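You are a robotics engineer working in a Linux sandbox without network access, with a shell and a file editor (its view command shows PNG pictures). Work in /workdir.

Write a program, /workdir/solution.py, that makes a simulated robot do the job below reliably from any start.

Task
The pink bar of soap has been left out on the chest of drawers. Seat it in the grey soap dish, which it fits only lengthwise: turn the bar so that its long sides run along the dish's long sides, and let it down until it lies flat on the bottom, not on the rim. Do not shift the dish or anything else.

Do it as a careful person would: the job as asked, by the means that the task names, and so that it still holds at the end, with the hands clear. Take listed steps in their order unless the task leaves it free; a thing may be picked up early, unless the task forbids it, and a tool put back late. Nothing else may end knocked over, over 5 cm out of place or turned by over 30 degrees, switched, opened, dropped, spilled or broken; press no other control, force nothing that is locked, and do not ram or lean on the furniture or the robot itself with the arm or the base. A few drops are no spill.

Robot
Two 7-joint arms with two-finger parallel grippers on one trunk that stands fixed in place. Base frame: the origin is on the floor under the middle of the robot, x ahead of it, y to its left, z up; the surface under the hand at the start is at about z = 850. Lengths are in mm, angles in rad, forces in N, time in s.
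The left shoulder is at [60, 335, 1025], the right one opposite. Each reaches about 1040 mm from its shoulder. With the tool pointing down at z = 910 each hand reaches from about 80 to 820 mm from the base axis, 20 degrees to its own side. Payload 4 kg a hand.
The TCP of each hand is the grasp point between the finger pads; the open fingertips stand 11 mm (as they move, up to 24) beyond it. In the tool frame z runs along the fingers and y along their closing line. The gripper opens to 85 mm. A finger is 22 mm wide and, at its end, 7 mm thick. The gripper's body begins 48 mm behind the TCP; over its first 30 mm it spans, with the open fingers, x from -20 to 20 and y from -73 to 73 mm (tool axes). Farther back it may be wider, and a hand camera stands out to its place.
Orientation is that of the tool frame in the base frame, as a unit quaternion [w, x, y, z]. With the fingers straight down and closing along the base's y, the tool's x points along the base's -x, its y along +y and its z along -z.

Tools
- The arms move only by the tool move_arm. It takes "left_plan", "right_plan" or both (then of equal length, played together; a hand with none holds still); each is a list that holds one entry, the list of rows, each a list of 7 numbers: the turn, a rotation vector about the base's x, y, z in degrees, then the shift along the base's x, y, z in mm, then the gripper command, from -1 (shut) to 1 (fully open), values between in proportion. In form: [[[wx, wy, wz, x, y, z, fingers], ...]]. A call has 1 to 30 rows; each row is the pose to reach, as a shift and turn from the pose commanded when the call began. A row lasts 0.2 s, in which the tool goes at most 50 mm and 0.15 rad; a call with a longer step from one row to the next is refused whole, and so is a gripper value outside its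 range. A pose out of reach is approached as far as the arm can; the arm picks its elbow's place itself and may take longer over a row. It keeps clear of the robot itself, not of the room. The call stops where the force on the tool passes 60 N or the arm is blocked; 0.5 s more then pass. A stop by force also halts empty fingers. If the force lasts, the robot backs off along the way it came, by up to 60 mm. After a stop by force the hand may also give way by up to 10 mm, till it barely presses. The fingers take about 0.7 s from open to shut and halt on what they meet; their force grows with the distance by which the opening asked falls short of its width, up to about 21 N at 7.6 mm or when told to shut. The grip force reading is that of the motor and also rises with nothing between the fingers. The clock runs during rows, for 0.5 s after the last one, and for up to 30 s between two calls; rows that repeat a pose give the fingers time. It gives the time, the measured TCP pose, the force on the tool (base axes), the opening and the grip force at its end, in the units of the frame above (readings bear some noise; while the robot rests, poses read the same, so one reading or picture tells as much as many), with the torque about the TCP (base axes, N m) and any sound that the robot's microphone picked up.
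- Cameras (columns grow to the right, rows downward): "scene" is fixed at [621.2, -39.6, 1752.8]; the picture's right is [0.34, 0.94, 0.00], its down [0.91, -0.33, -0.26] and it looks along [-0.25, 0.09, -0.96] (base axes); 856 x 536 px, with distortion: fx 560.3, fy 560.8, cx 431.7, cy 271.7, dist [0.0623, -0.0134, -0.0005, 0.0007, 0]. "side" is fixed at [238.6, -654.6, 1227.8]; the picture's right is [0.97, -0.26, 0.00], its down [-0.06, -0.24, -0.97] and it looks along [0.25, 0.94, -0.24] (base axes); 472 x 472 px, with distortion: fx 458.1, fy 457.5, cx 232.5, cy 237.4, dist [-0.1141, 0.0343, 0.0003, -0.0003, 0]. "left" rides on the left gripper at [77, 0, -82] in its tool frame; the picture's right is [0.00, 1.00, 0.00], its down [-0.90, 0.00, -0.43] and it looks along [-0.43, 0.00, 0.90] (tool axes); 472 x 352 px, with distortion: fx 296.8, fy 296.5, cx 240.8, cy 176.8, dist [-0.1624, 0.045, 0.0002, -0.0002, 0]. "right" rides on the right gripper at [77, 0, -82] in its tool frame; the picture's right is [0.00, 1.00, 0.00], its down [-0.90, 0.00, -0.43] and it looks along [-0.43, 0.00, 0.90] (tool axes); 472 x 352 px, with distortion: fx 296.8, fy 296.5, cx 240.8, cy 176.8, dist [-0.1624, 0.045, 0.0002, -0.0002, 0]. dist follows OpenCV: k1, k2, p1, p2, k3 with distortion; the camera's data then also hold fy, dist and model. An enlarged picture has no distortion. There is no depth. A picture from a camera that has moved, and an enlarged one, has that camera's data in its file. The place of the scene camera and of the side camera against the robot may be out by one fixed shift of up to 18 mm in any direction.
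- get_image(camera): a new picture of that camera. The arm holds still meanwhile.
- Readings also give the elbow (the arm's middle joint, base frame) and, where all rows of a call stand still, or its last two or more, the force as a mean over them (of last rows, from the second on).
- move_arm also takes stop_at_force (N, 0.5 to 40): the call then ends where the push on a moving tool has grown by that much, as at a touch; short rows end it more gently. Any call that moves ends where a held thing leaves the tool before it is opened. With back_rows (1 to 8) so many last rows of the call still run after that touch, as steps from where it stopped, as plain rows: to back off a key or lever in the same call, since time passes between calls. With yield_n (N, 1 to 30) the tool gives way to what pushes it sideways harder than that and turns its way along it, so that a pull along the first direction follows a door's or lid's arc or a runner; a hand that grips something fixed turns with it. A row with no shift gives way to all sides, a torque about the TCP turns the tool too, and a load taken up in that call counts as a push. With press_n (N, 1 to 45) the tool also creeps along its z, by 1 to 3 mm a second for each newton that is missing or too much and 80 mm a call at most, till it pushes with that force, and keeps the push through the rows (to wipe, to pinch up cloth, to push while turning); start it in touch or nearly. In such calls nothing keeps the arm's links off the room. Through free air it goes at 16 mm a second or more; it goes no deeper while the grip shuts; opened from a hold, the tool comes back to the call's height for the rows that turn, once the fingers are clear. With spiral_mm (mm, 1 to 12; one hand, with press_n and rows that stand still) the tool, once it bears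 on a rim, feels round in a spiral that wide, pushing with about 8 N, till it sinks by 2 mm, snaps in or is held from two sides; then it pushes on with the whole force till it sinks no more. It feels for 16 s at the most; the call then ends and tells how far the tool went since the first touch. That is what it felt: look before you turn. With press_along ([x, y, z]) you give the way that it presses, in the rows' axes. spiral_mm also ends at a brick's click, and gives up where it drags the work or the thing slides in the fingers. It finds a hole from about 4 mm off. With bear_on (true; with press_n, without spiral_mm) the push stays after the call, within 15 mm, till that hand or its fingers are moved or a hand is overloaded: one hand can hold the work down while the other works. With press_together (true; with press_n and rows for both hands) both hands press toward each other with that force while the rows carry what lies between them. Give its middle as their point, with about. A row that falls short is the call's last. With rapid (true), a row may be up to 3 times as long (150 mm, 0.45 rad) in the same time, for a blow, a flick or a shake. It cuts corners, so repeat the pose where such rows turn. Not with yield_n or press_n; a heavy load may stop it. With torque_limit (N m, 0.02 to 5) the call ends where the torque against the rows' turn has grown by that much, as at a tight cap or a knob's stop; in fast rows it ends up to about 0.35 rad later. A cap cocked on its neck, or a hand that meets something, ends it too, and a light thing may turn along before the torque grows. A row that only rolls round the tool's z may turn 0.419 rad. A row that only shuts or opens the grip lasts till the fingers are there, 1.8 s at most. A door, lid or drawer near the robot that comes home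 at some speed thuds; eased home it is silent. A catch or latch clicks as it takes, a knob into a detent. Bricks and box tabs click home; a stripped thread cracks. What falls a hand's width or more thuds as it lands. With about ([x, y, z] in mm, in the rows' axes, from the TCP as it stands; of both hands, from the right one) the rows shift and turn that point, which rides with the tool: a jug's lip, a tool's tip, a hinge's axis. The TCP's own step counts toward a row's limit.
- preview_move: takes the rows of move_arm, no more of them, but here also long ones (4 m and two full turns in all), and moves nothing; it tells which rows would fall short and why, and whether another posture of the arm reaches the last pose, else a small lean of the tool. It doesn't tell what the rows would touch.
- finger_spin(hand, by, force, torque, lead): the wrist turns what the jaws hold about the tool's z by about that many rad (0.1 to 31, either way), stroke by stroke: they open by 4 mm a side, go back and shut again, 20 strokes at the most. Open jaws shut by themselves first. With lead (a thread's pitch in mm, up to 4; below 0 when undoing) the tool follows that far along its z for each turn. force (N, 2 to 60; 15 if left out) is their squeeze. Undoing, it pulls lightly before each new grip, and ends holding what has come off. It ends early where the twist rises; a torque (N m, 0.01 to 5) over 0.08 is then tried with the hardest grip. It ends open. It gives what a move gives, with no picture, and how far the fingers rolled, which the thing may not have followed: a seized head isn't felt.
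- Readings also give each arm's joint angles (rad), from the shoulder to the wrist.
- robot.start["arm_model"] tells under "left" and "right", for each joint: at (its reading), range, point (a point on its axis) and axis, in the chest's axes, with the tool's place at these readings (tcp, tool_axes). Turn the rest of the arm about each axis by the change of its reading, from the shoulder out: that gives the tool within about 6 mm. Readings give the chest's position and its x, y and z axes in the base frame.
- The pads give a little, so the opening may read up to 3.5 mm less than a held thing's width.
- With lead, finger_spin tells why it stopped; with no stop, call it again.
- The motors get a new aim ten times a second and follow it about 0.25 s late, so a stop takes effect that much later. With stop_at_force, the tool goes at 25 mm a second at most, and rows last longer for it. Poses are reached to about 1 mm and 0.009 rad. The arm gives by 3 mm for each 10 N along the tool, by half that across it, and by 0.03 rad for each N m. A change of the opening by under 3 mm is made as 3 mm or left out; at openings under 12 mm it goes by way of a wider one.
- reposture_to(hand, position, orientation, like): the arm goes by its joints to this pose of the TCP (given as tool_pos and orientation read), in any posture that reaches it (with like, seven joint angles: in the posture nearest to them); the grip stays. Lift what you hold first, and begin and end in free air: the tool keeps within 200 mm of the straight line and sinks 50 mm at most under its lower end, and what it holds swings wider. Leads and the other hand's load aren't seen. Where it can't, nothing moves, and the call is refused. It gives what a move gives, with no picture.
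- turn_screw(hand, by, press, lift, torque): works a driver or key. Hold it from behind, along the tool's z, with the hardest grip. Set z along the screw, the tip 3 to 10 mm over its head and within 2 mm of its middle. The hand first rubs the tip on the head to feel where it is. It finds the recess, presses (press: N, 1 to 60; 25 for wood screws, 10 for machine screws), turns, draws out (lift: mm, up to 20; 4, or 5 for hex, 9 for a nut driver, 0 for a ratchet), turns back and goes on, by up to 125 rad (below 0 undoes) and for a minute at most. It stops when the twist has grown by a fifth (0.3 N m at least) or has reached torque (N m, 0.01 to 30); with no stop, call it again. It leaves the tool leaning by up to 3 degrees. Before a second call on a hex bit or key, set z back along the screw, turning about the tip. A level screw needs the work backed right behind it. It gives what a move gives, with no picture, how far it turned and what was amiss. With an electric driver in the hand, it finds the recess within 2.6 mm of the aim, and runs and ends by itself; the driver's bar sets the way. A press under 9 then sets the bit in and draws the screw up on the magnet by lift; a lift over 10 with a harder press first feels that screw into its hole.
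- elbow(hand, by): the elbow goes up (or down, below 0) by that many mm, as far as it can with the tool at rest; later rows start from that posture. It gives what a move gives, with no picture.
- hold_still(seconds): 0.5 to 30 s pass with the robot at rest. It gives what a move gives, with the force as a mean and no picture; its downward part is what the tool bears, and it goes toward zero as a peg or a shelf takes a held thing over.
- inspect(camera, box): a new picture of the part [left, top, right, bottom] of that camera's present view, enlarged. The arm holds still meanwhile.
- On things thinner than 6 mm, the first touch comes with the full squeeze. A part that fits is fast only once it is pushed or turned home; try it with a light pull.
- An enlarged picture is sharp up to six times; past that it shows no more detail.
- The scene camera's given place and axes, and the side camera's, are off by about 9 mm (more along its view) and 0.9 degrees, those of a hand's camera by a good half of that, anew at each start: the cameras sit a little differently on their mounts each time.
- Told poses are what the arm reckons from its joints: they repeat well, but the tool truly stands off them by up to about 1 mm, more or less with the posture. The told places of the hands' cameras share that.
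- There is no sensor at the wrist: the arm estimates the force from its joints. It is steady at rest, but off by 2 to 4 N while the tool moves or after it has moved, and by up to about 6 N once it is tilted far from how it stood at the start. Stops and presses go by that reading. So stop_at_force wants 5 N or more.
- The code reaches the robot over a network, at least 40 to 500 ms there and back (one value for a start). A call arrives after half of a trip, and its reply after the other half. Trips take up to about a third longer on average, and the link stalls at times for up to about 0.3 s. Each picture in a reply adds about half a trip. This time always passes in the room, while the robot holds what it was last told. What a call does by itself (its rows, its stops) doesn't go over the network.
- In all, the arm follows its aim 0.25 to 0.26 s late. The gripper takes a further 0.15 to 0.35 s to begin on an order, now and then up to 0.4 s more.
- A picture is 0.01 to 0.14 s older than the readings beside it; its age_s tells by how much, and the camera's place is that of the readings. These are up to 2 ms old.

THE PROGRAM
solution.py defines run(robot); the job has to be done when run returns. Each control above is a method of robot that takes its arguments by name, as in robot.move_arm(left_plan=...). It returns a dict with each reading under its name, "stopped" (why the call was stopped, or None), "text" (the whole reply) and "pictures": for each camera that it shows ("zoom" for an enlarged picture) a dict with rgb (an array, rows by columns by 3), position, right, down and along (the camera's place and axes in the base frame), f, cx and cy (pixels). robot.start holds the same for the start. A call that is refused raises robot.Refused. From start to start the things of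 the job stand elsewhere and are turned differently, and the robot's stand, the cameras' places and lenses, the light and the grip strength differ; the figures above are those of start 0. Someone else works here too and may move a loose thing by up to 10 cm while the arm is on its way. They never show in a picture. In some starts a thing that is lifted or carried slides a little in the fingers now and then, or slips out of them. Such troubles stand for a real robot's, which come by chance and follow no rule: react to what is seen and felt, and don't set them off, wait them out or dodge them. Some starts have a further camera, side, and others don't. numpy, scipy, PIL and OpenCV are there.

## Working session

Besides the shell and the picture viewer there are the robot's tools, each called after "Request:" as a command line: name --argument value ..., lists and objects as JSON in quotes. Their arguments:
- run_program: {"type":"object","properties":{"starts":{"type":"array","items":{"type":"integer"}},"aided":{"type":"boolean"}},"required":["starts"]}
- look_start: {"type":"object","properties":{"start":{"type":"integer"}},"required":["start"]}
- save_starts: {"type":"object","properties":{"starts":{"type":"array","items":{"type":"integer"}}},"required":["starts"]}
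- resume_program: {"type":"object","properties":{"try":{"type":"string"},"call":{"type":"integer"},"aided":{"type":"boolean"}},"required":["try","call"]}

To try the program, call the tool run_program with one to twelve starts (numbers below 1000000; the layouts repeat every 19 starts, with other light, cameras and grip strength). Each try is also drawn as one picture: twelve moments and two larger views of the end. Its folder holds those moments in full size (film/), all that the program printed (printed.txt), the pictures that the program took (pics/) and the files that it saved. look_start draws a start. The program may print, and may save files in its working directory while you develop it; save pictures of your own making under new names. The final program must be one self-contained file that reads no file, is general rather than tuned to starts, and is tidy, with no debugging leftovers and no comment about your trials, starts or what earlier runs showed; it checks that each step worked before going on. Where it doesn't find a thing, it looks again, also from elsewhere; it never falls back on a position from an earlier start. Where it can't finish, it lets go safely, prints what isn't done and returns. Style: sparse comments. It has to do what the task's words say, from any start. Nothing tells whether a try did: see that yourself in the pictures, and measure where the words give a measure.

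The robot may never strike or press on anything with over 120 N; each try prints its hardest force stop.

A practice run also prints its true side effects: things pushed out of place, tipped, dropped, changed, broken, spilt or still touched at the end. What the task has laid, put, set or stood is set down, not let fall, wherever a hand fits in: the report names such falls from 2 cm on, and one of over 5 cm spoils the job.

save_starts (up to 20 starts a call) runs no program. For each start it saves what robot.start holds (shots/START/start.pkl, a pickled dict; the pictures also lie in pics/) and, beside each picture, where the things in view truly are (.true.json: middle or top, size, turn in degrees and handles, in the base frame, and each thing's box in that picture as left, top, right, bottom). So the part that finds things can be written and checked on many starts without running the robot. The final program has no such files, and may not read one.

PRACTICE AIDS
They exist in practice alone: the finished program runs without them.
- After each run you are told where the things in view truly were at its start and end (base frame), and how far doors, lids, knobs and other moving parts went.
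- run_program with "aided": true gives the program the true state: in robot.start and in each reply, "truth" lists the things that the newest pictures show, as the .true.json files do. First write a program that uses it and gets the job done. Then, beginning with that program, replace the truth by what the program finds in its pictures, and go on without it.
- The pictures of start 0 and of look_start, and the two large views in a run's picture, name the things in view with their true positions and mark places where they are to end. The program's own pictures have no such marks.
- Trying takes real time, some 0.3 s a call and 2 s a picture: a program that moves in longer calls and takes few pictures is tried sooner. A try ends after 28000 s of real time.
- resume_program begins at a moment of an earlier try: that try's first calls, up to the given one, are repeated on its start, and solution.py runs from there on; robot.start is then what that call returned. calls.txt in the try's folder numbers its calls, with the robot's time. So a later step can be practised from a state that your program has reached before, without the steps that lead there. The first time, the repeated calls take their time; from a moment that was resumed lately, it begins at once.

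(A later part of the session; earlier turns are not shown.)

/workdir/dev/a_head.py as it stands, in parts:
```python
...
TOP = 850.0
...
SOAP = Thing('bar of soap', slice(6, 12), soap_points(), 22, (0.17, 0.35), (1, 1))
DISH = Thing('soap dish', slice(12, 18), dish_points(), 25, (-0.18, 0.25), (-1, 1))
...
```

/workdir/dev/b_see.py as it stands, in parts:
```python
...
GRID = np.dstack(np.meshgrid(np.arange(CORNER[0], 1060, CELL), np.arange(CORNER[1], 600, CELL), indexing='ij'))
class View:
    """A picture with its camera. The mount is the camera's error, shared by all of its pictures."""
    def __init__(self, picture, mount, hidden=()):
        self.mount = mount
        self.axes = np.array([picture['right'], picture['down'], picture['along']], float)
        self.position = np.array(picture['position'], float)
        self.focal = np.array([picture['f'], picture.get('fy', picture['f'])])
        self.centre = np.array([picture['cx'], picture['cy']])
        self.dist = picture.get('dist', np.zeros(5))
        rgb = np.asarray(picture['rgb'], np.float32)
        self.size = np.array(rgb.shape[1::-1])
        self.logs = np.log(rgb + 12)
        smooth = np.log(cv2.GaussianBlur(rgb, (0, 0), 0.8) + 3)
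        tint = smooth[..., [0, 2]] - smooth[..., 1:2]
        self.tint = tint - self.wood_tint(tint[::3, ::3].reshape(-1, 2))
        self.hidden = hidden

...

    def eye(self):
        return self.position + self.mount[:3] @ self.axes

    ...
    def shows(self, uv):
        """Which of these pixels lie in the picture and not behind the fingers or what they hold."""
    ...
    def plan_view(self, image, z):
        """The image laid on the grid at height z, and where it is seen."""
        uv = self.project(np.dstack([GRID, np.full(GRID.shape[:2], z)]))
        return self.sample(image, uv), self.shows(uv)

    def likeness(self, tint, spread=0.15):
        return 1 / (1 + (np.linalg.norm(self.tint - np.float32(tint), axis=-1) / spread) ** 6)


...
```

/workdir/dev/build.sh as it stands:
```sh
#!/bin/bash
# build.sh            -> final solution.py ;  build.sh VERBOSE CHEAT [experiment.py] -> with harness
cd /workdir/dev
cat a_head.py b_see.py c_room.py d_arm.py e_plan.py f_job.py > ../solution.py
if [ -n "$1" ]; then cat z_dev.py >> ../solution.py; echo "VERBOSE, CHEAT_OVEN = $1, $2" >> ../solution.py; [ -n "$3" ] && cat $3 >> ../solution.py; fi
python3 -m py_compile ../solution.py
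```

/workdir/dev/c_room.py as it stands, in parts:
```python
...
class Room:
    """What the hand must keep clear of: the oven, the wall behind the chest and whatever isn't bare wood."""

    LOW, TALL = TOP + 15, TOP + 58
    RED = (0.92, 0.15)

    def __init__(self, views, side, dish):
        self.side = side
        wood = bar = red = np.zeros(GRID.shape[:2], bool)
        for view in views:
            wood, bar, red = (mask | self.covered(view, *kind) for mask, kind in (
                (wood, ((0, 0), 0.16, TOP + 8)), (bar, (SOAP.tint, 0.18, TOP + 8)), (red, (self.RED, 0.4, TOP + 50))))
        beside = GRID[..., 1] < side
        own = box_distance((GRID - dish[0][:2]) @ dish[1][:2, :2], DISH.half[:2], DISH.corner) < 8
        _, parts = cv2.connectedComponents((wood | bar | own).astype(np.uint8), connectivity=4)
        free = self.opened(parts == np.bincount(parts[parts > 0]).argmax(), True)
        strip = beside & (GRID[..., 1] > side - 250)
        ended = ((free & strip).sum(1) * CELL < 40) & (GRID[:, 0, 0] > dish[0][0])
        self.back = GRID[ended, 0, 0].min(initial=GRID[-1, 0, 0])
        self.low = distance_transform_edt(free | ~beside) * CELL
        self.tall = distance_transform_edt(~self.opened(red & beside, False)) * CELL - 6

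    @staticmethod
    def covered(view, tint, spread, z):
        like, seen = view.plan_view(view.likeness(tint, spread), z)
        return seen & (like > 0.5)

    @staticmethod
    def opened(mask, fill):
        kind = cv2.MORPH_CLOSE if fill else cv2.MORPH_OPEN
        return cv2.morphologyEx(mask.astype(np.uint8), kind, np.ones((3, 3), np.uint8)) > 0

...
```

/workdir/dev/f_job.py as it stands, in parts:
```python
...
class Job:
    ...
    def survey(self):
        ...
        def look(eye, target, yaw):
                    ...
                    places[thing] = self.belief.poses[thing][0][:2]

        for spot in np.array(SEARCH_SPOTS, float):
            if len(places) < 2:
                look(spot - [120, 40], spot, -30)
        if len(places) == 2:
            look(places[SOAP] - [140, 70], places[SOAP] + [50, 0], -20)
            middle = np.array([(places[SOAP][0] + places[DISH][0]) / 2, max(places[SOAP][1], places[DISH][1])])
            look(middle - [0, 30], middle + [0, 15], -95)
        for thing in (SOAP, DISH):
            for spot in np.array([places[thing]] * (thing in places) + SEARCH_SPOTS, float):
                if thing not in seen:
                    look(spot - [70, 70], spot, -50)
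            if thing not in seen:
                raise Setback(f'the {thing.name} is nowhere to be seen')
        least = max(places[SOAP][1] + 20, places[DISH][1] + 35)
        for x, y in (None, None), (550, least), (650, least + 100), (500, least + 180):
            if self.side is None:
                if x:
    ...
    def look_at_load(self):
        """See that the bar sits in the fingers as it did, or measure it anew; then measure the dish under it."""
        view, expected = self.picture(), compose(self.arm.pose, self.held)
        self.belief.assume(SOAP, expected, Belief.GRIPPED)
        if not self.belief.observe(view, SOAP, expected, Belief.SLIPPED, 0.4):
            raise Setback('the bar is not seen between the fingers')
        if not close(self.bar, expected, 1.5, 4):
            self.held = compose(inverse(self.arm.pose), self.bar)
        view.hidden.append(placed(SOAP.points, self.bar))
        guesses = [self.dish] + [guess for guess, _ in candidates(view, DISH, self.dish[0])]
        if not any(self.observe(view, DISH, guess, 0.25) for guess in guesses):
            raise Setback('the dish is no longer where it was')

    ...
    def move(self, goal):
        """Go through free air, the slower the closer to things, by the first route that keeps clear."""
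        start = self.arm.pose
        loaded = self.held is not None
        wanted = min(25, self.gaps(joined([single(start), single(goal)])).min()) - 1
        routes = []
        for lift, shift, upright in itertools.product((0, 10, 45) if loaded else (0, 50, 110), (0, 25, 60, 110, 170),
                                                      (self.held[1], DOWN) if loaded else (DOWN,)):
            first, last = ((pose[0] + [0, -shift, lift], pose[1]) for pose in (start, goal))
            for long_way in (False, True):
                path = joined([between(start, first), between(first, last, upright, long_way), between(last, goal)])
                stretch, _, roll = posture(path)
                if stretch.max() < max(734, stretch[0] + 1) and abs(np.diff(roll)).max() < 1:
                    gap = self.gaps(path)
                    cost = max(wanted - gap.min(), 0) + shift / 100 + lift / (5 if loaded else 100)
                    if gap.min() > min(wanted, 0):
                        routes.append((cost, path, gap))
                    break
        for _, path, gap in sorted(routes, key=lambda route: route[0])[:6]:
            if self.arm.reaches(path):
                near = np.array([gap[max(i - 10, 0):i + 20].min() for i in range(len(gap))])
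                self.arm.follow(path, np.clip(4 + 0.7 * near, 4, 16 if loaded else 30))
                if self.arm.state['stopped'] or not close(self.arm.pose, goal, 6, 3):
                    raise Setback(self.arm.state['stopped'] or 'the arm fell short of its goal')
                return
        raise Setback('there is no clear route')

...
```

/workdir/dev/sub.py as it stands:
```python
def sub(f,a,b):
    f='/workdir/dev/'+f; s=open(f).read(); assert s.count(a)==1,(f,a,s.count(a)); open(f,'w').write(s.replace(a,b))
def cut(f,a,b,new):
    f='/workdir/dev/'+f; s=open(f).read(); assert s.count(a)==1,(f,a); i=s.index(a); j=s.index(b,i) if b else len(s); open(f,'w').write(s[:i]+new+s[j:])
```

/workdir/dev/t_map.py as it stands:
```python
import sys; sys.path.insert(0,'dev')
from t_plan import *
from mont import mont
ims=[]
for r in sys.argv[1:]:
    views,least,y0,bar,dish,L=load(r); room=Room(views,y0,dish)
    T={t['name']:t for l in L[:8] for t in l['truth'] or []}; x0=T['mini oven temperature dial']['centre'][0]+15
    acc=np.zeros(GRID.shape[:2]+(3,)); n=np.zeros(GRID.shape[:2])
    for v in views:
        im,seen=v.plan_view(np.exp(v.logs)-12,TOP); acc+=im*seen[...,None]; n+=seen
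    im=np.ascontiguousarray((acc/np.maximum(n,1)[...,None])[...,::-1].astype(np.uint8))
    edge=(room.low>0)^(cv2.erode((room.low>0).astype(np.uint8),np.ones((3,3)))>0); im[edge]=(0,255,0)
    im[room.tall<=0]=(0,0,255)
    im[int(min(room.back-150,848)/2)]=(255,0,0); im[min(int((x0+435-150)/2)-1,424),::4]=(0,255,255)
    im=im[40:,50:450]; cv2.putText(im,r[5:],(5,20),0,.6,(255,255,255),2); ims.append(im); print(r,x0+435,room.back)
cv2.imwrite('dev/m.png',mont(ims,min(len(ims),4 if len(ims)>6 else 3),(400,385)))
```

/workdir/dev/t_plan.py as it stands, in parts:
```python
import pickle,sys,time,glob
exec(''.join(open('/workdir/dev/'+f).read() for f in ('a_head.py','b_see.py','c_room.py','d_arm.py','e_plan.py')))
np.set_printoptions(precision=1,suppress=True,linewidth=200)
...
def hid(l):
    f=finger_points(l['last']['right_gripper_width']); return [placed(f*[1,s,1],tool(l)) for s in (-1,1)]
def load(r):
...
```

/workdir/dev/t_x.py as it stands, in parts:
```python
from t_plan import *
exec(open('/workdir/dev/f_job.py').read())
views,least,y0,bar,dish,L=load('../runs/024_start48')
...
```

View /workdir/dev/m.png

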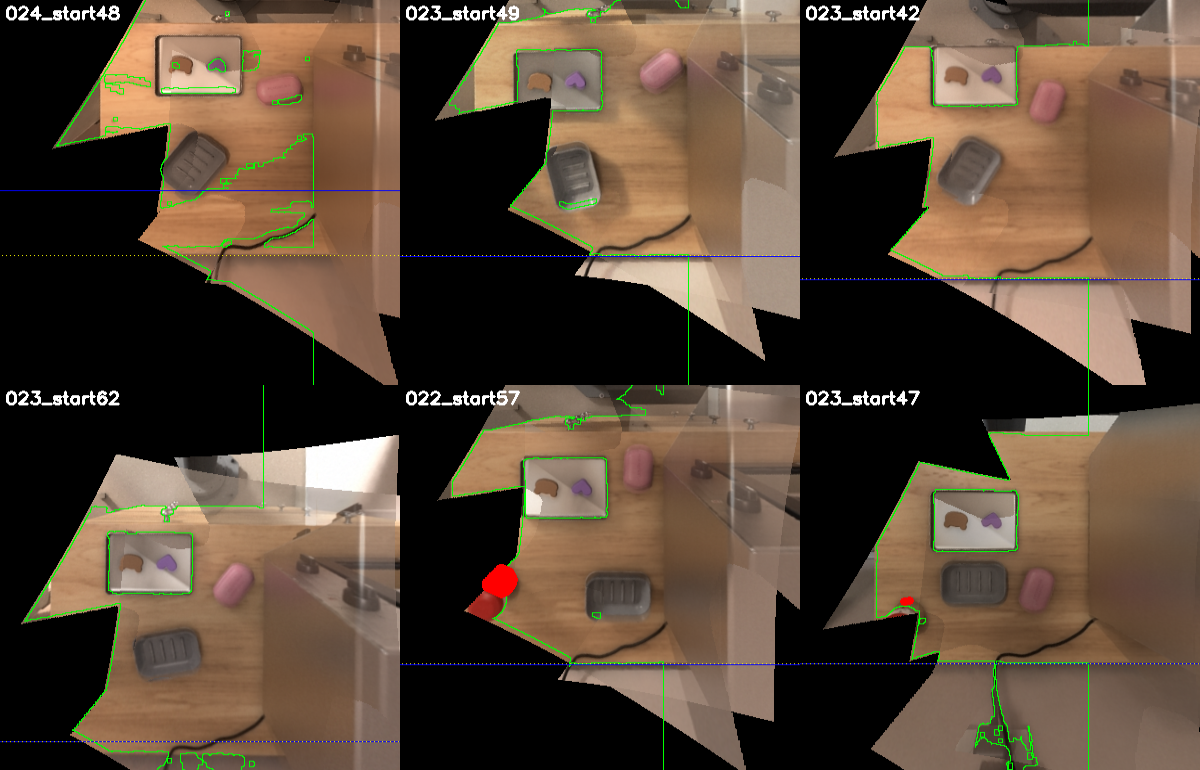

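```bash
cd /workdir/dev; cat > t_wood.py <<'E'
from t_plan import *
import json,os
def raw(pic):
    rgb=np.asarray(pic['rgb'],np.float32); s=np.log(cv2.GaussianBlur(rgb,(0,0),0.8)+3); return s[...,[0,2]]-s[...,1:2]
rows=[]
for r in sorted(glob.glob('../runs/*/log.pkl')):
    L=pickle.load(open(r,'rb')); T={}
    for l in L:
        for t in l.get('truth') or []: T.setdefault(t['name'],t)
    if 'soap dish' not in T or 'mini oven temperature dial' not in T: continue
    seen=0
    for l in L:
        if l['tag'].startswith('rightz') or not l['tag'].startswith(('right','scene')) or l.get('mount') is None: continue
        seen+=1
        if seen>6: break
        sc=l['tag'].startswith('scene')
        v=View(l['pic'],np.zeros(6) if sc else l['mount'],() if sc else hid(l)); t=raw(l['pic'])
        x0,y0=T['mini oven temperature dial']['centre'][:2]+np.array([15,-33])
        m=(GRID[...,0]>x0+10)&(GRID[...,0]<x0+370)&(GRID[...,1]<y0-10)&(GRID[...,1]>y0-380)
        TT=dict(T); TT.update({t_['name']:t_ for t_ in l['truth'] or []})
        for n,rad in (('soap dish',90),('bar of soap',70),('small baking tin',105),('kitchen timer',70)):
            if n in TT: m&=np.linalg.norm(GRID-TT[n]['centre'][:2],axis=-1)>rad
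        im,s=v.plan_view(t,TOP); w=im[m&s]
        if len(w)<300: continue
        true=np.median(w,0); est=(t-v.tint)[0,0]
        rows.append((r.split('/')[2],l['tag'],true,est,np.percentile(np.linalg.norm(w-true,axis=1),80),l['pic'],v.mount,v.hidden))
pickle.dump(rows,open('wood.pkl','wb'))
np.set_printoptions(precision=2)
for k in ('right','scene'):
    R=[r for r in rows if r[1].startswith(k)]; tr=np.array([r[2] for r in R]); e=np.array([np.linalg.norm(r[2]-r[3]) for r in R])
    print(k,len(R),'true range',tr.min(0),tr.max(0),'err pct',np.percentile(e,[50,90,99,100]))
    for r,x in zip(R,e):
        if x>0.06: print('  ',r[0],r[1],r[2],r[3],'%.2f'%r[4])
E
python3 t_wood.py
```

```text
right 222 true range [ 0.17 -0.41] [ 0.39 -0.22] err pct [0.02 0.03 0.06 0.18]
   024_start48 right7 [ 0.38 -0.4 ] [ 0.29 -0.24] 0.06
   024_start48 right12 [ 0.39 -0.39] [ 0.31 -0.26] 0.08
scene 54 true range [ 0.23 -0.36] [ 0.32 -0.24] err pct [0.01 0.05 0.16 0.18]
   012_start7 scene4 [ 0.31 -0.33] [ 0.2  -0.18] 0.07
   018_start38 scene4 [ 0.26 -0.3 ] [ 0.21 -0.23] 0.07
   019_start38 scene4 [ 0.26 -0.3 ] [ 0.21 -0.23] 0.07
   020_start38 scene4 [ 0.26 -0.3 ] [ 0.21 -0.23] 0.07
   022_start43 scene4 [ 0.25 -0.29] [ 0.17 -0.18] 0.05
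```

```bash
cd /workdir/dev; cat > t_wood2.py <<'E'
from t_plan import *
np.set_printoptions(precision=2)
rows=pickle.load(open('wood.pkl','rb'))
def raw(pic):
    rgb=np.asarray(pic['rgb'],np.float32); s=np.log(cv2.GaussianBlur(rgb,(0,0),0.8)+3); return (s[...,[0,2]]-s[...,1:2])[::3,::3].reshape(-1,2), rgb[::3,::3,1].ravel()
def est(t,g,pct,rad,it):
    t=t[g>40]
    w=np.median(t[t[:,1]<=np.percentile(t[:,1],pct)],0)
    for _ in range(it): w=t[np.linalg.norm(t-w,axis=1)<rad].mean(0)
    return w
D=[raw(r[5]) for r in rows]
for pct,rad,it in ((10,.06,3),(20,.06,3),(20,.07,5),(30,.06,3),(10,.08,4),(20,.08,2),(20,.1,1)):
    out=[]
    for k in ('right','scene'):
        e=np.array([np.linalg.norm(est(*d,pct,rad,it)-r[2]) for d,r in zip(D,rows) if r[1].startswith(k)]); out.append(np.percentile(e,[50,90,99,100]))
    print(pct,rad,it,*out)
E
python3 t_wood2.py
```

```text
10 0.06 3 [0.01 0.02 0.07 0.11] [0.01 0.03 0.05 0.06]
20 0.06 3 [0.01 0.02 0.06 0.11] [0.01 0.02 0.07 0.11]
20 0.07 5 [0.01 0.03 0.06 0.09] [0.01 0.02 0.08 0.11]
30 0.06 3 [0.01 0.02 0.06 0.1 ] [0.01 0.08 0.25 0.26]
10 0.08 4 [0.02 0.03 0.06 0.08] [0.01 0.02 0.04 0.04]
20 0.08 2 [0.01 0.03 0.06 0.1 ] [0.01 0.02 0.07 0.11]
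20 0.1 1 [0.01 0.03 0.06 0.09] [0.01 0.03 0.08 0.13]
```

```bash
cd /workdir/dev; python3 - <<'E'
from sub import *
cut('b_see.py', "        self.tint = tint - self.wood_tint(", "    def eye(", '''        self.tint = tint - self.wood_tint(tint[::3, ::3], rgb[::3, ::3, 1])
        self.hidden = hidden

    @staticmethod
    def wood_tint(tints, brightness):
        """The wood is the least blue of the large, well-lit surfaces."""
        tints = tints[brightness >= 0.4 * np.median(brightness)]
        wood = np.median(tints[tints[:, 1] <= np.percentile(tints[:, 1], 10)], 0)
        for _ in range(4):
            wood = np.average(tints, 0, np.exp(-np.sum((tints - wood) ** 2, 1) / 0.06 ** 2) + 1e-9)
        return wood

''')
sub('c_room.py', '''        wood = bar = red = np.zeros(GRID.shape[:2], bool)
        for view in views:
            wood, bar, red = (mask | self.covered(view, *kind) for mask, kind in (
                (wood, ((0, 0), 0.16, TOP + 8)), (bar, (SOAP.tint, 0.18, TOP + 8)), (red, (self.RED, 0.4, TOP + 50))))
''', '''        wood, _ = self.covered(views, (0, 0), 0.15, TOP + 8)
        bar, _ = self.covered(views, SOAP.tint, 0.18, TOP + 8)
        red, seen = self.covered(views, self.RED, 0.4, TOP + 50)
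''')
sub('c_room.py', "self.opened(red & beside, False)", "self.opened((red | ~(seen | free)) & beside, False)")
cut('c_room.py', "    def covered(", "    @staticmethod\n    def opened", '''    def covered(views, tint, spread, z):
        """Where any of the views shows this tint at this height, and where any shows anything."""
        like, seen = map(np.array, zip(*(view.plan_view(view.likeness(tint, spread), z) for view in views)))
        return (seen & (like > 0.5)).any(0), seen.any(0)

''')
sub('c_room.py', '''    """What the hand must keep clear of: the oven, the wall behind the chest and whatever isn't bare wood."""
''', '''    """What the hand must keep clear of: the oven, the wall behind the chest and whatever isn't bare wood.

    Such things count as low, but for the red timer and for places that no picture shows.
    """
''')
sub('f_job.py', '''            look(middle - [0, 30], middle + [0, 15], -95)
''', '''            look(middle - [0, 30], middle + [0, 15], -95)
            look(places[DISH] - [50, 130], places[DISH] - [40, 150], -95)
''')
sub('f_job.py', "Belief.SLIPPED, 0.4)", "Belief.SLIPPED, 0.25)")
E
cat > t_wood3.py <<'E'
from t_plan import *
np.set_printoptions(precision=2)
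rows=pickle.load(open('wood.pkl','rb'))
def est(pic):
    rgb=np.asarray(pic['rgb'],np.float32); s=np.log(cv2.GaussianBlur(rgb,(0,0),0.8)+3); return View.wood_tint((s[...,[0,2]]-s[...,1:2])[::3,::3],rgb[::3,::3,1])
for k in ('right','scene'):
    R=[r for r in rows if r[1].startswith(k)]; e=np.array([np.linalg.norm(est(r[5])-r[2]) for r in R]); print(np.percentile(e,[50,90,99,100]), [(r[0],r[1]) for r,x in zip(R,e) if x>.05], est(R[0][5]).dtype)
E
python3 t_wood3.py; cd ..; python3 dev/t_map.py runs/024_start48 runs/023_start49 runs/023_start42 runs/023_start62 runs/022_start57 runs/023_start47; cat dev/t_coarse.py
```

```text
[0.01 0.02 0.06 0.09] [('012_start3', 'right26'), ('015_start31', 'right27'), ('015_start36', 'right26')] float32
[0.01 0.02 0.04 0.04] [] float32
runs/024_start48 783.0 776.0
runs/023_start49 783.0 780.0
runs/023_start42 833.0 830.0
runs/023_start62 1033.0 1028.0
runs/022_start57 833.0 830.0
runs/023_start47 833.0 830.0
import pickle,sys,time,glob
exec(open('dev/a_head.py').read()+open('dev/b_see.py').read())
sys.path.insert(0,'dev')
from tab import truth
t0=time.time()
for s in list(range(100,140)):
    d=pickle.load(open(f'shots/{s}/start.pkl','rb')); T=truth(s)
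    v=View(d['pictures']['scene'],np.zeros(6)); o=[]
    for th in (SOAP,DISH):
        c=candidates(v,th)
        o.append(' '.join(f"{np.linalg.norm(p[0][:2]-T[th.name]['centre'][:2]):4.0f}/{sc:.2f}" for p,sc in c).ljust(32))
    print(s,*o)
print(time.time()-t0)
```

View /workdir/dev/m.png

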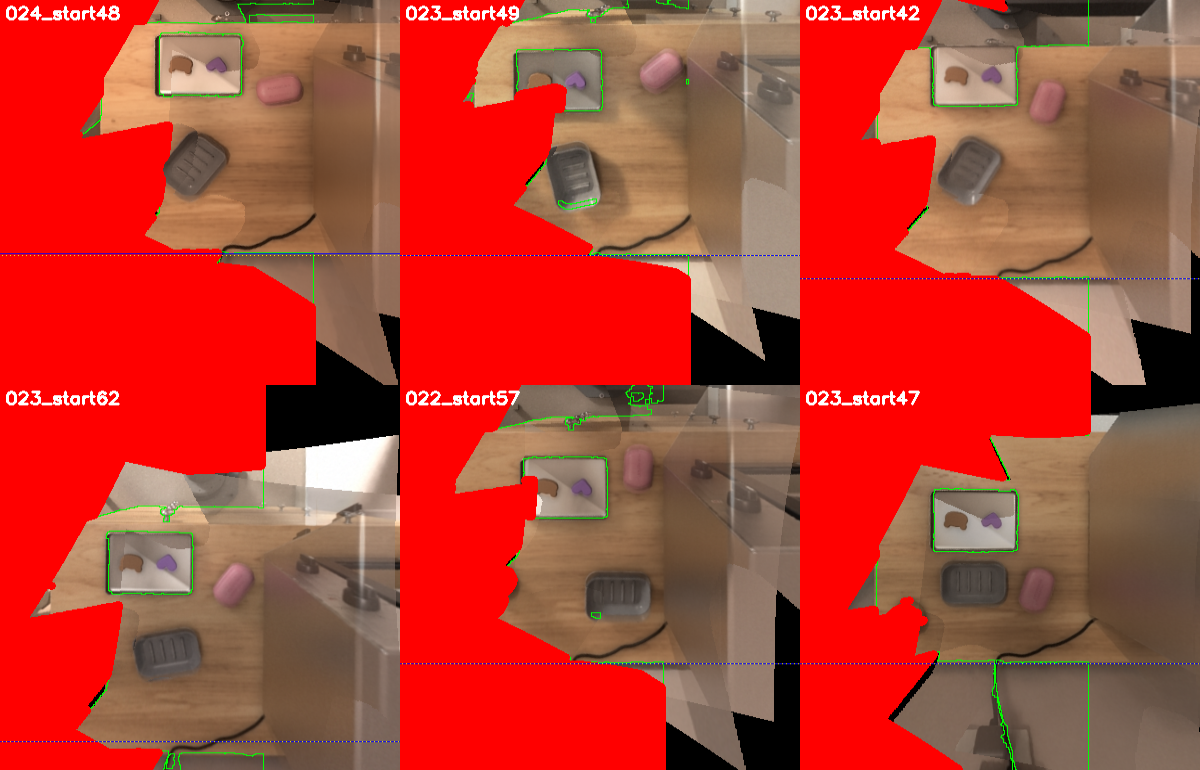

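```bash
cd /workdir; python3 dev/t_coarse.py; cd dev; python3 - <<'E'
from sub import *
sub('f_job.py', "+ shift / 100 + lift / (5 if loaded else 100)", "+ (shift / 40 + lift / 5 if loaded else (shift + lift) / 100)")
E
grep -n "shift / 40" f_job.py; ./build.sh 2 0
```

```text
100   11/1.83   38/0.69   23/0.68       7/1.81  172/1.02  312/0.80   
101    4/1.69   30/0.85   68/0.78       9/1.53  139/1.10  136/0.70   
102   16/1.93   84/1.07   47/0.74      17/1.68  146/0.91  436/0.88   
103   15/1.92   83/0.83   21/0.73      13/1.86  120/1.20  123/1.15   
104   15/1.93   39/0.71   28/0.70      11/1.88  125/1.25  132/1.24   
105    6/1.93   32/0.71   30/0.64       8/1.87  221/1.12  218/0.98   
106    6/1.75   98/1.18   24/0.69      11/1.62  202/0.93   24/0.82   
107   22/1.94   18/0.74   50/0.72      18/1.79  248/0.94  301/0.84   
108    9/1.83   34/0.82   27/0.69      10/1.83  199/0.85   21/0.83   
109   13/1.92   39/0.73   25/0.73      13/1.85  174/0.88  173/0.83   
110   14/1.90   44/0.74   18/0.70      16/1.74  290/1.10   15/0.81   
111    9/1.89   28/0.73   36/0.71      12/1.85  145/1.15  316/0.88   
112   21/1.89   10/0.72   51/0.70      25/1.70  175/1.27  357/0.89   
113   13/1.90   18/0.75   42/0.71      11/1.81  207/1.31  211/1.05   
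114    9/1.89   38/0.76   24/0.72       5/1.86  223/1.24  146/0.89   
115   14/1.89   30/0.70   39/0.62      11/1.80  168/0.92   38/0.80   
116   10/1.84  103/0.96   37/0.88      11/1.83  152/1.17  164/0.98   
117    3/1.93   97/0.89   33/0.75       2/1.84  353/1.23  331/1.13   
118   20/1.92   39/0.75   34/0.71      24/1.79  204/0.93  208/0.88   
119   18/1.84   47/0.71   14/0.68      17/1.81  197/1.11   45/0.79   
120   12/1.65   82/0.97   22/0.84       7/1.81  128/1.16  132/0.91   
121   21/1.82   51/0.73   16/0.72      19/1.75  184/0.88   49/0.75   
122   15/1.85   78/0.80   46/0.70      16/1.60  143/1.09  352/0.88   
123   19/1.87   26/0.69   44/0.69      16/1.73  126/1.20  136/1.02   
124    2/1.93  114/1.07   31/0.72       7/1.83  213/1.04  214/0.84   
125   34/1.89   23/0.78  107/0.74      28/1.61  219/1.05  378/0.86   
126   18/1.88   47/0.74   18/0.70      19/1.86  228/0.94   30/0.83   
127    9/1.88   37/0.78   22/0.71       9/1.74  196/0.89   22/0.79   
128    4/1.94   26/0.77   34/0.74       6/1.54  176/1.23  180/1.13   
129   20/1.88   50/0.72   14/0.71      26/1.59  325/1.25  320/0.93   
130   11/1.81   20/0.70   41/0.68      14/1.84  159/1.32  192/1.11   
131    6/1.86   35/0.71   25/0.69       6/1.81  155/1.22  153/0.95   
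132    7/1.85   28/0.71   35/0.70       8/1.71  198/1.36  206/1.06   
133    9/1.91   28/0.74   35/0.74      10/1.88  229/1.21  258/0.83   
134   11/1.84   19/0.67   42/0.64      17/1.69  175/0.85   19/0.73   
135    9/1.72   24/0.88   85/0.74       4/1.75  153/1.26  169/0.89   
136    6/1.88   35/0.82   27/0.68       7/1.88  358/1.00   32/0.87   
137   10/1.90   38/0.73   25/0.70       5/1.59  188/0.98  181/0.81   
138   11/1.84  101/0.88   24/0.72      10/1.83  194/1.17  207/0.89   
139    6/1.77   92/1.14   24/0.85       3/1.85  133/1.13  380/0.96   
18.87806463241577
161:                    cost = max(wanted - gap.min(), 0) + (shift / 40 + lift / 5 if loaded else (shift + lift) / 100)
```

Request:
run_program --starts '[48,50,51,52,53,54]' --aided true

```text
start 48: the program ran to its end; ended at 75 s after 57 calls; force stops 0; side effects: none; picture: runs/025_start48/film.png
truly, at the start (base frame, mm): bar of soap middle [424.0, 156.0, 865.0], turned 100.0 degrees; soap dish middle [578.0, -8.0, 862.0], turned 142.0 degrees; mini oven temperature dial middle [333.0, 258.0, 1042.0], turned to -0.0 degrees (shut 0.0, open 270.0); mini oven timer dial middle [333.0, 258.0, 944.0], turned to 0.0 degrees (shut 0.0, open 270.0); polymer clay bear middle [371.0, -35.0, 857.0], turned -100.0 degrees; small baking tin middle [370.0, 0.0, 857.0], turned 90.0 degrees; polymer clay heart middle [369.0, 35.0, 857.0], turned -100.0 degrees; dial middle [570.0, -130.0, 898.0], turned to 0.0 degrees (shut 0.0, open 355.0); kitchen timer middle [570.0, -130.0, 867.0], turned -90.0 degrees; mini oven door middle [347.0, 479.0, 993.0], turned to -0.0 degrees (shut 0.0, open 88.0); mini oven plug middle [788.0, 50.0, 1050.0], turned -90.0 degrees
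truly, at the end (base frame, mm): bar of soap middle [581.0, -6.0, 874.0], turned 142.0 degrees; soap dish middle [578.0, -8.0, 862.0], turned 142.0 degrees; mini oven temperature dial middle [333.0, 258.0, 1042.0], turned to -0.0 degrees (shut 0.0, open 270.0); mini oven door middle [347.0, 479.0, 993.0], turned to -0.0 degrees (shut 0.0, open 88.0); dial middle [570.0, -130.0, 898.0], turned to 0.0 degrees (shut 0.0, open 355.0); kitchen timer middle [570.0, -130.0, 867.0], turned -90.0 degrees; mini oven timer dial middle [333.0, 258.0, 944.0], turned to 0.0 degrees (shut 0.0, open 270.0); mini oven plug middle [788.0, 50.0, 1050.0], turned -90.0 degrees; polymer clay bear middle [371.0, -35.0, 857.0], turned -100.0 degrees; small baking tin middle [370.0, 0.0, 857.0], turned 90.0 degrees; polymer clay heart middle [369.0, 35.0, 857.0], turned -100.0 degrees
truly, parts that move: mini oven temperature dial turns from 0 (shut) to 270 (open) degrees: -0 at the start, -0 to -0 on the way, -0 at the end; mini oven timer dial turns from 0 (shut) to 270 (open) degrees: 0 at the start, 0 to 0 on the way, 0 at the end; dial turns from 0 (shut) to 355 (open) degrees: 0 at the start, 0 to 0 on the way, 0 at the end; mini oven door turns from 0 (shut) to 88 (open) degrees: -0 at the start, -0 to -0 on the way, -0 at the end; top chest drawer slides from 0 (shut) to 393 (open) mm: 0 at the start, 0 to 0 on the way, 0 at the end; second chest drawer slides from 0 (shut) to 393 (open) mm: 0 at the start, 0 to 0 on the way, 0 at the end
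  oven 224.0 225.0
  pick t38 w 53.1 [424 156 902] y100 t0 [578  -8 862] y142 t0
  seat t51 w 59.7 [581  -6 874] y142 t0 [578  -8 862] y142 t0
The bar of soap lies flat in the dish.
cpu 9

start 50: the program ran to its end; ended at 61 s after 57 calls; force stops 0; side effects: none; picture: runs/025_start50/film.png
truly, at the start (base frame, mm): bar of soap middle [424.0, 98.0, 865.0], turned -149.0 degrees; soap dish middle [582.0, 16.0, 862.0], turned 144.0 degrees; mini oven temperature dial middle [333.0, 209.0, 1042.0], turned to -0.0 degrees (shut 0.0, open 270.0); mini oven timer dial middle [333.0, 209.0, 944.0], turned to 0.0 degrees (shut 0.0, open 270.0); polymer clay bear middle [340.0, -85.0, 857.0], turned -100.0 degrees; small baking tin middle [339.0, -50.0, 857.0], turned 90.0 degrees; polymer clay heart middle [338.0, -15.0, 857.0], turned -100.0 degrees; dial middle [539.0, -180.0, 898.0], turned to 0.0 degrees (shut 0.0, open 355.0); mini oven door middle [347.0, 429.0, 993.0], turned to -0.0 degrees (shut 0.0, open 88.0); kitchen timer middle [539.0, -180.0, 867.0], turned -90.0 degrees
truly, at the end (base frame, mm): bar of soap middle [581.0, 13.0, 874.0], turned 144.0 degrees; soap dish middle [580.0, 14.0, 862.0], turned 145.0 degrees; mini oven door middle [347.0, 429.0, 993.0], turned to -0.0 degrees (shut 0.0, open 88.0); dial middle [539.0, -180.0, 898.0], turned to 0.0 degrees (shut 0.0, open 355.0); mini oven temperature dial middle [333.0, 209.0, 1042.0], turned to -0.0 degrees (shut 0.0, open 270.0); kitchen timer middle [539.0, -180.0, 867.0], turned -90.0 degrees; mini oven plug middle [788.0, 0.0, 1050.0], turned -90.0 degrees; mini oven timer dial middle [333.0, 209.0, 944.0], turned to 0.0 degrees (shut 0.0, open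 270.0); polymer clay bear middle [340.0, -85.0, 857.0], turned -100.0 degrees; small baking tin middle [339.0, -50.0, 857.0], turned 90.0 degrees; polymer clay heart middle [338.0, -15.0, 857.0], turned -100.0 degrees; mini oven cord middle [743.0, 73.0, 890.0]
truly, parts that move: mini oven temperature dial turns from 0 (shut) to 270 (open) degrees: -0 at the start, -0 to -0 on the way, -0 at the end; mini oven timer dial turns from 0 (shut) to 270 (open) degrees: 0 at the start, 0 to 0 on the way, 0 at the end; dial turns from 0 (shut) to 355 (open) degrees: 0 at the start, 0 to 0 on the way, 0 at the end; mini oven door turns from 0 (shut) to 88 (open) degrees: -0 at the start, -0 to -0 on the way, -0 at the end; top chest drawer slides from 0 (shut) to 393 (open) mm: 0 at the start, 0 to 0 on the way, 0 at the end; second chest drawer slides from 0 (shut) to 393 (open) mm: 0 at the start, 0 to 0 on the way, 0 at the end
  oven 175.5 176.0
  pick t30 w 53.2 [424  98 901] y-150 t1 [582  16 862] y144 t0
  seat t43 w 59.7 [581  13 874] y144 t0 [580  14 862] y145 t0
The bar of soap lies flat in the dish.
cpu 9

start 51: the program ran to its end; ended at 84 s after 57 calls; force stops 0; side effects: none; picture: runs/025_start51/film.png
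truly, at the start (base frame, mm): bar of soap middle [403.0, 73.0, 865.0], turned -49.0 degrees; soap dish middle [567.0, 46.0, 862.0], turned -27.0 degrees; mini oven temperature dial middle [383.0, 158.0, 1042.0], turned to -0.0 degrees (shut 0.0, open 270.0); mini oven timer dial middle [383.0, 158.0, 944.0], turned to 0.0 degrees (shut 0.0, open 270.0); mini oven door middle [397.0, 379.0, 993.0], turned to -0.0 degrees (shut 0.0, open 88.0); polymer clay bear middle [399.0, -135.0, 857.0], turned -100.0 degrees; small baking tin middle [398.0, -100.0, 857.0], turned 90.0 degrees; polymer clay heart middle [397.0, -65.0, 857.0], turned -100.0 degrees; dial middle [598.0, -230.0, 898.0], turned to 0.0 degrees (shut 0.0, open 355.0); kitchen timer middle [598.0, -230.0, 867.0], turned -90.0 degrees; mini oven plug middle [838.0, -50.0, 1050.0], turned -90.0 degrees
truly, at the end (base frame, mm): bar of soap middle [567.0, 45.0, 874.0], turned -27.0 degrees; soap dish middle [567.0, 45.0, 862.0], turned -27.0 degrees; mini oven door middle [397.0, 379.0, 993.0], turned to -0.0 degrees (shut 0.0, open 88.0); dial middle [598.0, -230.0, 898.0], turned to 0.0 degrees (shut 0.0, open 355.0); kitchen timer middle [598.0, -230.0, 867.0], turned -90.0 degrees; polymer clay bear middle [399.0, -135.0, 857.0], turned -100.0 degrees; mini oven temperature dial middle [383.0, 158.0, 1042.0], turned to -0.0 degrees (shut 0.0, open 270.0); polymer clay heart middle [397.0, -65.0, 857.0], turned -100.0 degrees; small baking tin middle [398.0, -100.0, 857.0], turned 90.0 degrees; mini oven plug middle [838.0, -50.0, 1050.0], turned -90.0 degrees; mini oven timer dial middle [383.0, 158.0, 944.0], turned to 0.0 degrees (shut 0.0, open 270.0); mini oven cord middle [793.0, 22.0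, 890.0]
truly, parts that move: mini oven temperature dial turns from 0 (shut) to 270 (open) degrees: -0 at the start, -0 to -0 on the way, -0 at the end; mini oven timer dial turns from 0 (shut) to 270 (open) degrees: 0 at the start, 0 to 0 on the way, 0 at the end; mini oven door turns from 0 (shut) to 88 (open) degrees: -0 at the start, -0 to -0 on the way, -0 at the end; dial turns from 0 (shut) to 355 (open) degrees: 0 at the start, 0 to 0 on the way, 0 at the end; top chest drawer slides from 0 (shut) to 393 (open) mm: 0 at the start, 0 to 0 on the way, 0 at the end; second chest drawer slides from 0 (shut) to 393 (open) mm: 0 at the start, 0 to 0 on the way, 0 at the end
  oven 124.6 125.0
  pick t44 w 53.9 [402  73 904] y-49 t1 [567  46 862] y-27 t0
  seat t58 w 59.2 [567  45 874] y-27 t0 [567  45 862] y-27 t0
The bar of soap lies flat in the dish.
cpu 9

start 52: the program ran to its end; ended at 501 s after 349 calls; force stops 0; side effects: soap was pushed out of place; picture: runs/025_start52/film.png
truly, at the start (base frame, mm): bar of soap middle [506.0, 113.0, 865.0], turned 10.0 degrees; soap dish middle [578.0, -22.0, 862.0], turned -167.0 degrees; mini oven temperature dial middle [333.0, 258.0, 1042.0], turned to -0.0 degrees (shut 0.0, open 270.0); polymer clay bear middle [401.0, -71.0, 857.0], turned -100.0 degrees; dial middle [600.0, -166.0, 898.0], turned to 0.0 degrees (shut 0.0, open 355.0); small baking tin middle [400.0, -36.0, 857.0], turned 90.0 degrees; polymer clay heart middle [399.0, -1.0, 857.0], turned -100.0 degrees; mini oven timer dial middle [333.0, 258.0, 944.0], turned to 0.0 degrees (shut 0.0, open 270.0); kitchen timer middle [600.0, -166.0, 867.0], turned -90.0 degrees; mini oven plug middle [788.0, 50.0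, 1050.0], turned -90.0 degrees; mini oven door middle [347.0, 479.0, 993.0], turned to -0.0 degrees (shut 0.0, open 88.0); mini oven cord middle [743.0, 122.0, 890.0]
truly, at the end (base frame, mm): bar of soap middle [537.0, 129.0, 865.0], turned 14.0 degrees; soap dish middle [571.0, 63.0, 862.0], turned -166.0 degrees; polymer clay heart middle [399.0, -1.0, 857.0], turned -100.0 degrees; mini oven cord middle [743.0, 122.0, 890.0]; small baking tin middle [400.0, -36.0, 857.0], turned 90.0 degrees; mini oven timer dial middle [333.0, 258.0, 944.0], turned to 0.0 degrees (shut 0.0, open 270.0); top chest drawer middle [460.0, 250.0, 721.0], slid to 0.0 (shut 0.0, open 393.0); mini oven temperature dial middle [333.0, 258.0, 1042.0], turned to -0.0 degrees (shut 0.0, open 270.0); polymer clay bear middle [401.0, -71.0, 857.0], turned -100.0 degrees; mini oven door middle [347.0, 479.0, 993.0], turned to -0.0 degrees (shut 0.0, open 88.0); mini oven plug middle [788.0, 50.0, 1050.0], turned -90.0 degrees; dial middle [600.0, -166.0, 898.0], turned to 0.0 degrees (shut 0.0, open 355.0); kitchen timer middle [600.0, -166.0, 867.0], turned -90.0 degrees; second chest drawer middle [459.0, 250.0, 545.0], slid to 0.0 (shut 0.0, open 393.0)
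truly, parts that move: mini oven temperature dial turns from 0 (shut) to 270 (open) degrees: -0 at the start, -0 to -0 on the way, -0 at the end; dial turns from 0 (shut) to 355 (open) degrees: 0 at the start, 0 to 0 on the way, 0 at the end; mini oven timer dial turns from 0 (shut) to 270 (open) degrees: 0 at the start, 0 to 0 on the way, 0 at the end; mini oven door turns from 0 (shut) to 88 (open) degrees: -0 at the start, -0 to -0 on the way, -0 at the end; top chest drawer slides from 0 (shut) to 393 (open) mm: 0 at the start, 0 to 0 on the way, 0 at the end; second chest drawer slides from 0 (shut) to 393 (open) mm: 0 at the start, 0 to 0 on the way, 0 at the end
  oven 226.4 225.0
  pick t36 w 54.0 [506 114 903] y10 t1 [578 -22 862] y-167 t0
  seat t39 w 0.0 [549  37 871] y13 t25 [580 -28 862] y-167 t0
Setback: stopped in row 9 (right hand): the held thing left the tool; the commanded pose is now the measured one.
  let_go t43 w 58.8 [549  39 865] y12 t11 [580 -28 862] y-167 t0
  pick t82 w 59.6 [547  41 865] y13 t12 [578 -24 862] y-168 t1
Setback: the bar is not in the fingers.
  let_go t85 w 70.3 [547  45 865] y13 t0 [578 -24 862] y-168 t0
  pick t123 w 58.0 [546  47 900] y13 t1 [577 -15 888] y-167 t12
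  seat t126 w 58.0 [577 -25 904] y12 t8 [607 -84 881] y-167 t21
Setback: the dish is no longer where it was.
  set_down t140 w 58.8 [548  97 865] y12 t0 [580  29 862] y-167 t0
  let_go t140 w 58.8 [548  97 865] y12 t0 [580  29 862] y-167 t0
  pick t174 w 59.6 [547  99 865] y12 t1 [578  33 862] y-168 t0
Setback: the bar is not in the fingers.
  let_go t178 w 70.0 [547 100 865] y12 t0 [578  33 862] y-168 t0
  pick t218 w 59.6 [546 102 865] y13 t1 [578  37 862] y-167 t0
Setback: the bar is not in the fingers.
  let_go t221 w 70.0 [545 104 865] y13 t0 [577  37 862] y-167 t0
  pick t259 w 59.6 [545 106 865] y13 t1 [577  40 862] y-168 t0
Setback: the bar is not in the fingers.
  let_go t262 w 70.0 [544 107 865] y13 t0 [576  40 862] y-168 t0
  pick t298 w 59.6 [543 111 865] y13 t1 [575  45 862] y-168 t0
Setback: the bar is not in the fingers.
  let_go t302 w 70.0 [542 112 865] y13 t0 [575  45 862] y-168 t0
  pick t338 w 59.6 [542 114 865] y13 t1 [574  49 862] y-167 t0
Setback: the bar is not in the fingers.
  let_go t342 w 70.3 [541 116 865] y13 t0 [574  49 862] y-167 t0
  pick t377 w 59.6 [541 117 865] y13 t1 [574  52 862] y-167 t0
Setback: the bar is not in the fingers.
  let_go t381 w 70.0 [540 118 865] y13 t0 [574  52 862] y-167 t0
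  pick t417 w 59.6 [540 121 865] y13 t1 [573  56 862] y-167 t0
Setback: the bar is not in the fingers.
  let_go t420 w 70.0 [539 122 865] y13 t0 [573  56 862] y-167 t0
  pick t457 w 59.6 [538 124 865] y14 t1 [573  59 862] y-167 t0
Setback: the bar is not in the fingers.
  let_go t460 w 70.0 [538 126 865] y14 t0 [573  59 862] y-167 t0
  pick t497 w 59.6 [537 128 865] y14 t1 [572  63 862] y-167 t0
Setback: the bar is not in the fingers.
  let_go t501 w 70.3 [537 129 865] y14 t0 [571  63 862] y-166 t0
Not done: the bar of soap was not seen lying flat in the dish.
cpu 60

start 53: the program ran to its end; ended at 83 s after 62 calls; force stops 0; side effects: none; picture: runs/025_start53/film.png
truly, at the start (base frame, mm): bar of soap middle [326.0, 98.0, 865.0], turned 165.0 degrees; soap dish middle [698.0, -99.0, 862.0], turned 25.0 degrees; mini oven temperature dial middle [333.0, 209.0, 1042.0], turned to -0.0 degrees (shut 0.0, open 270.0); mini oven timer dial middle [333.0, 209.0, 944.0], turned to 0.0 degrees (shut 0.0, open 270.0); polymer clay bear middle [401.0, -117.0, 857.0], turned -100.0 degrees; small baking tin middle [400.0, -82.0, 857.0], turned 90.0 degrees; dial middle [600.0, -212.0, 898.0], turned to 0.0 degrees (shut 0.0, open 355.0); polymer clay heart middle [399.0, -47.0, 857.0], turned -100.0 degrees; kitchen timer middle [600.0, -212.0, 867.0], turned -90.0 degrees; mini oven door middle [347.0, 429.0, 993.0], turned to -0.0 degrees (shut 0.0, open 88.0); mini oven plug middle [788.0, 0.0, 1050.0], turned -90.0 degrees
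truly, at the end (base frame, mm): bar of soap middle [699.0, -101.0, 874.0], turned 25.0 degrees; soap dish middle [698.0, -99.0, 862.0], turned 25.0 degrees; mini oven door middle [347.0, 429.0, 993.0], turned to -0.0 degrees (shut 0.0, open 88.0); dial middle [600.0, -212.0, 898.0], turned to 0.0 degrees (shut 0.0, open 355.0); mini oven temperature dial middle [333.0, 209.0, 1042.0], turned to -0.0 degrees (shut 0.0, open 270.0); kitchen timer middle [600.0, -212.0, 867.0], turned -90.0 degrees; mini oven plug middle [788.0, 0.0, 1050.0], turned -90.0 degrees; mini oven timer dial middle [333.0, 209.0, 944.0], turned to 0.0 degrees (shut 0.0, open 270.0); plug middle [729.0, -500.0, 873.0], turned -90.0 degrees; polymer clay bear middle [401.0, -117.0, 857.0], turned -100.0 degrees; small baking tin middle [400.0, -82.0, 857.0], turned 90.0 degrees; polymer clay heart middle [399.0, -47.0, 857.0], turned -100.0 degrees
truly, parts that move: mini oven temperature dial turns from 0 (shut) to 270 (open) degrees: -0 at the start, -0 to -0 on the way, -0 at the end; mini oven timer dial turns from 0 (shut) to 270 (open) degrees: 0 at the start, 0 to 0 on the way, 0 at the end; dial turns from 0 (shut) to 355 (open) degrees: 0 at the start, 0 to 0 on the way, 0 at the end; mini oven door turns from 0 (shut) to 88 (open) degrees: -0 at the start, -0 to -0 on the way, -0 at the end; tap spout turns from 0 (shut) to 60 (open) degrees: 0 at the start, 0 to 0 on the way, 0 at the end; top chest drawer slides from 0 (shut) to 393 (open) mm: 0 at the start, 0 to 0 on the way, 0 at the end; second chest drawer slides from 0 (shut) to 393 (open) mm: 0 at the start, 0 to 0 on the way, 0 at the end
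  oven 174.7 176.0
  pick t42 w 53.6 [404  73 903] y163 t0 [698 -99 862] y25 t0
  seat t62 w 58.7 [ 699 -101  874] y25 t0 [698 -99 862] y25 t0
The bar of soap lies flat in the dish.
cpu 9

start 54: the program ran to its end; ended at 105 s after 93 calls; force stops 0; side effects: none; picture: runs/025_start54/film.png
truly, at the start (base frame, mm): bar of soap middle [370.0, 29.0, 865.0], turned 114.0 degrees; soap dish middle [648.0, -30.0, 862.0], turned 177.0 degrees; mini oven temperature dial middle [383.0, 159.0, 1042.0], turned to -0.0 degrees (shut 0.0, open 270.0); mini oven timer dial middle [383.0, 159.0, 944.0], turned to 0.0 degrees (shut 0.0, open 270.0); mini oven door middle [397.0, 379.0, 993.0], turned to -0.0 degrees (shut 0.0, open 88.0); polymer clay bear middle [499.0, -135.0, 857.0], turned -100.0 degrees; small baking tin middle [498.0, -100.0, 857.0], turned 90.0 degrees; polymer clay heart middle [497.0, -65.0, 857.0], turned -100.0 degrees; dial middle [698.0, -230.0, 898.0], turned to 0.0 degrees (shut 0.0, open 355.0); kitchen timer middle [698.0, -230.0, 867.0], turned -90.0 degrees; mini oven plug middle [838.0, -50.0, 1050.0], turned -90.0 degrees; top chest drawer middle [510.0, 150.0, 721.0], slid to 0.0 (shut 0.0, open 393.0)
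truly, at the end (base frame, mm): bar of soap middle [650.0, -31.0, 874.0], turned 177.0 degrees; soap dish middle [648.0, -30.0, 862.0], turned 177.0 degrees; mini oven door middle [397.0, 379.0, 993.0], turned to -0.0 degrees (shut 0.0, open 88.0); dial middle [698.0, -230.0, 898.0], turned to 0.0 degrees (shut 0.0, open 355.0); mini oven plug middle [838.0, -50.0, 1050.0], turned -90.0 degrees; kitchen timer middle [698.0, -230.0, 867.0], turned -90.0 degrees; polymer clay bear middle [499.0, -135.0, 857.0], turned -100.0 degrees; mini oven temperature dial middle [383.0, 159.0, 1042.0], turned to -0.0 degrees (shut 0.0, open 270.0); small baking tin middle [498.0, -100.0, 857.0], turned 90.0 degrees; polymer clay heart middle [497.0, -65.0, 857.0], turned -100.0 degrees; mini oven timer dial middle [383.0, 159.0, 944.0], turned to 0.0 degrees (shut 0.0, open 270.0); mini oven cord middle [793.0, 23.0, 890.0]
truly, parts that move: mini oven temperature dial turns from 0 (shut) to 270 (open) degrees: -0 at the start, -0 to -0 on the way, -0 at the end; mini oven timer dial turns from 0 (shut) to 270 (open) degrees: 0 at the start, 0 to 0 on the way, 0 at the end; mini oven door turns from 0 (shut) to 88 (open) degrees: -0 at the start, -0 to -0 on the way, -0 at the end; dial turns from 0 (shut) to 355 (open) degrees: 0 at the start, 0 to 0 on the way, 0 at the end; top chest drawer slides from 0 (shut) to 393 (open) mm: 0 at the start, 0 to 0 on the way, 0 at the end; second chest drawer slides from 0 (shut) to 393 (open) mm: 0 at the start, 0 to 0 on the way, 0 at the end
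  oven 125.7 126.0
  pick t33 w 53.9 [369  29 903] y114 t1 [648 -30 862] y177 t0
  seat t46 w 59.2 [647 -27 874] y177 t0 [648 -30 862] y177 t0
  pick t78 w 53.7 [647 -28 902] y177 t1 [648 -30 862] y177 t0
  seat t88 w 58.7 [650 -31 874] y177 t0 [648 -30 862] y177 t0
The bar of soap lies flat in the dish.
cpu 15
```

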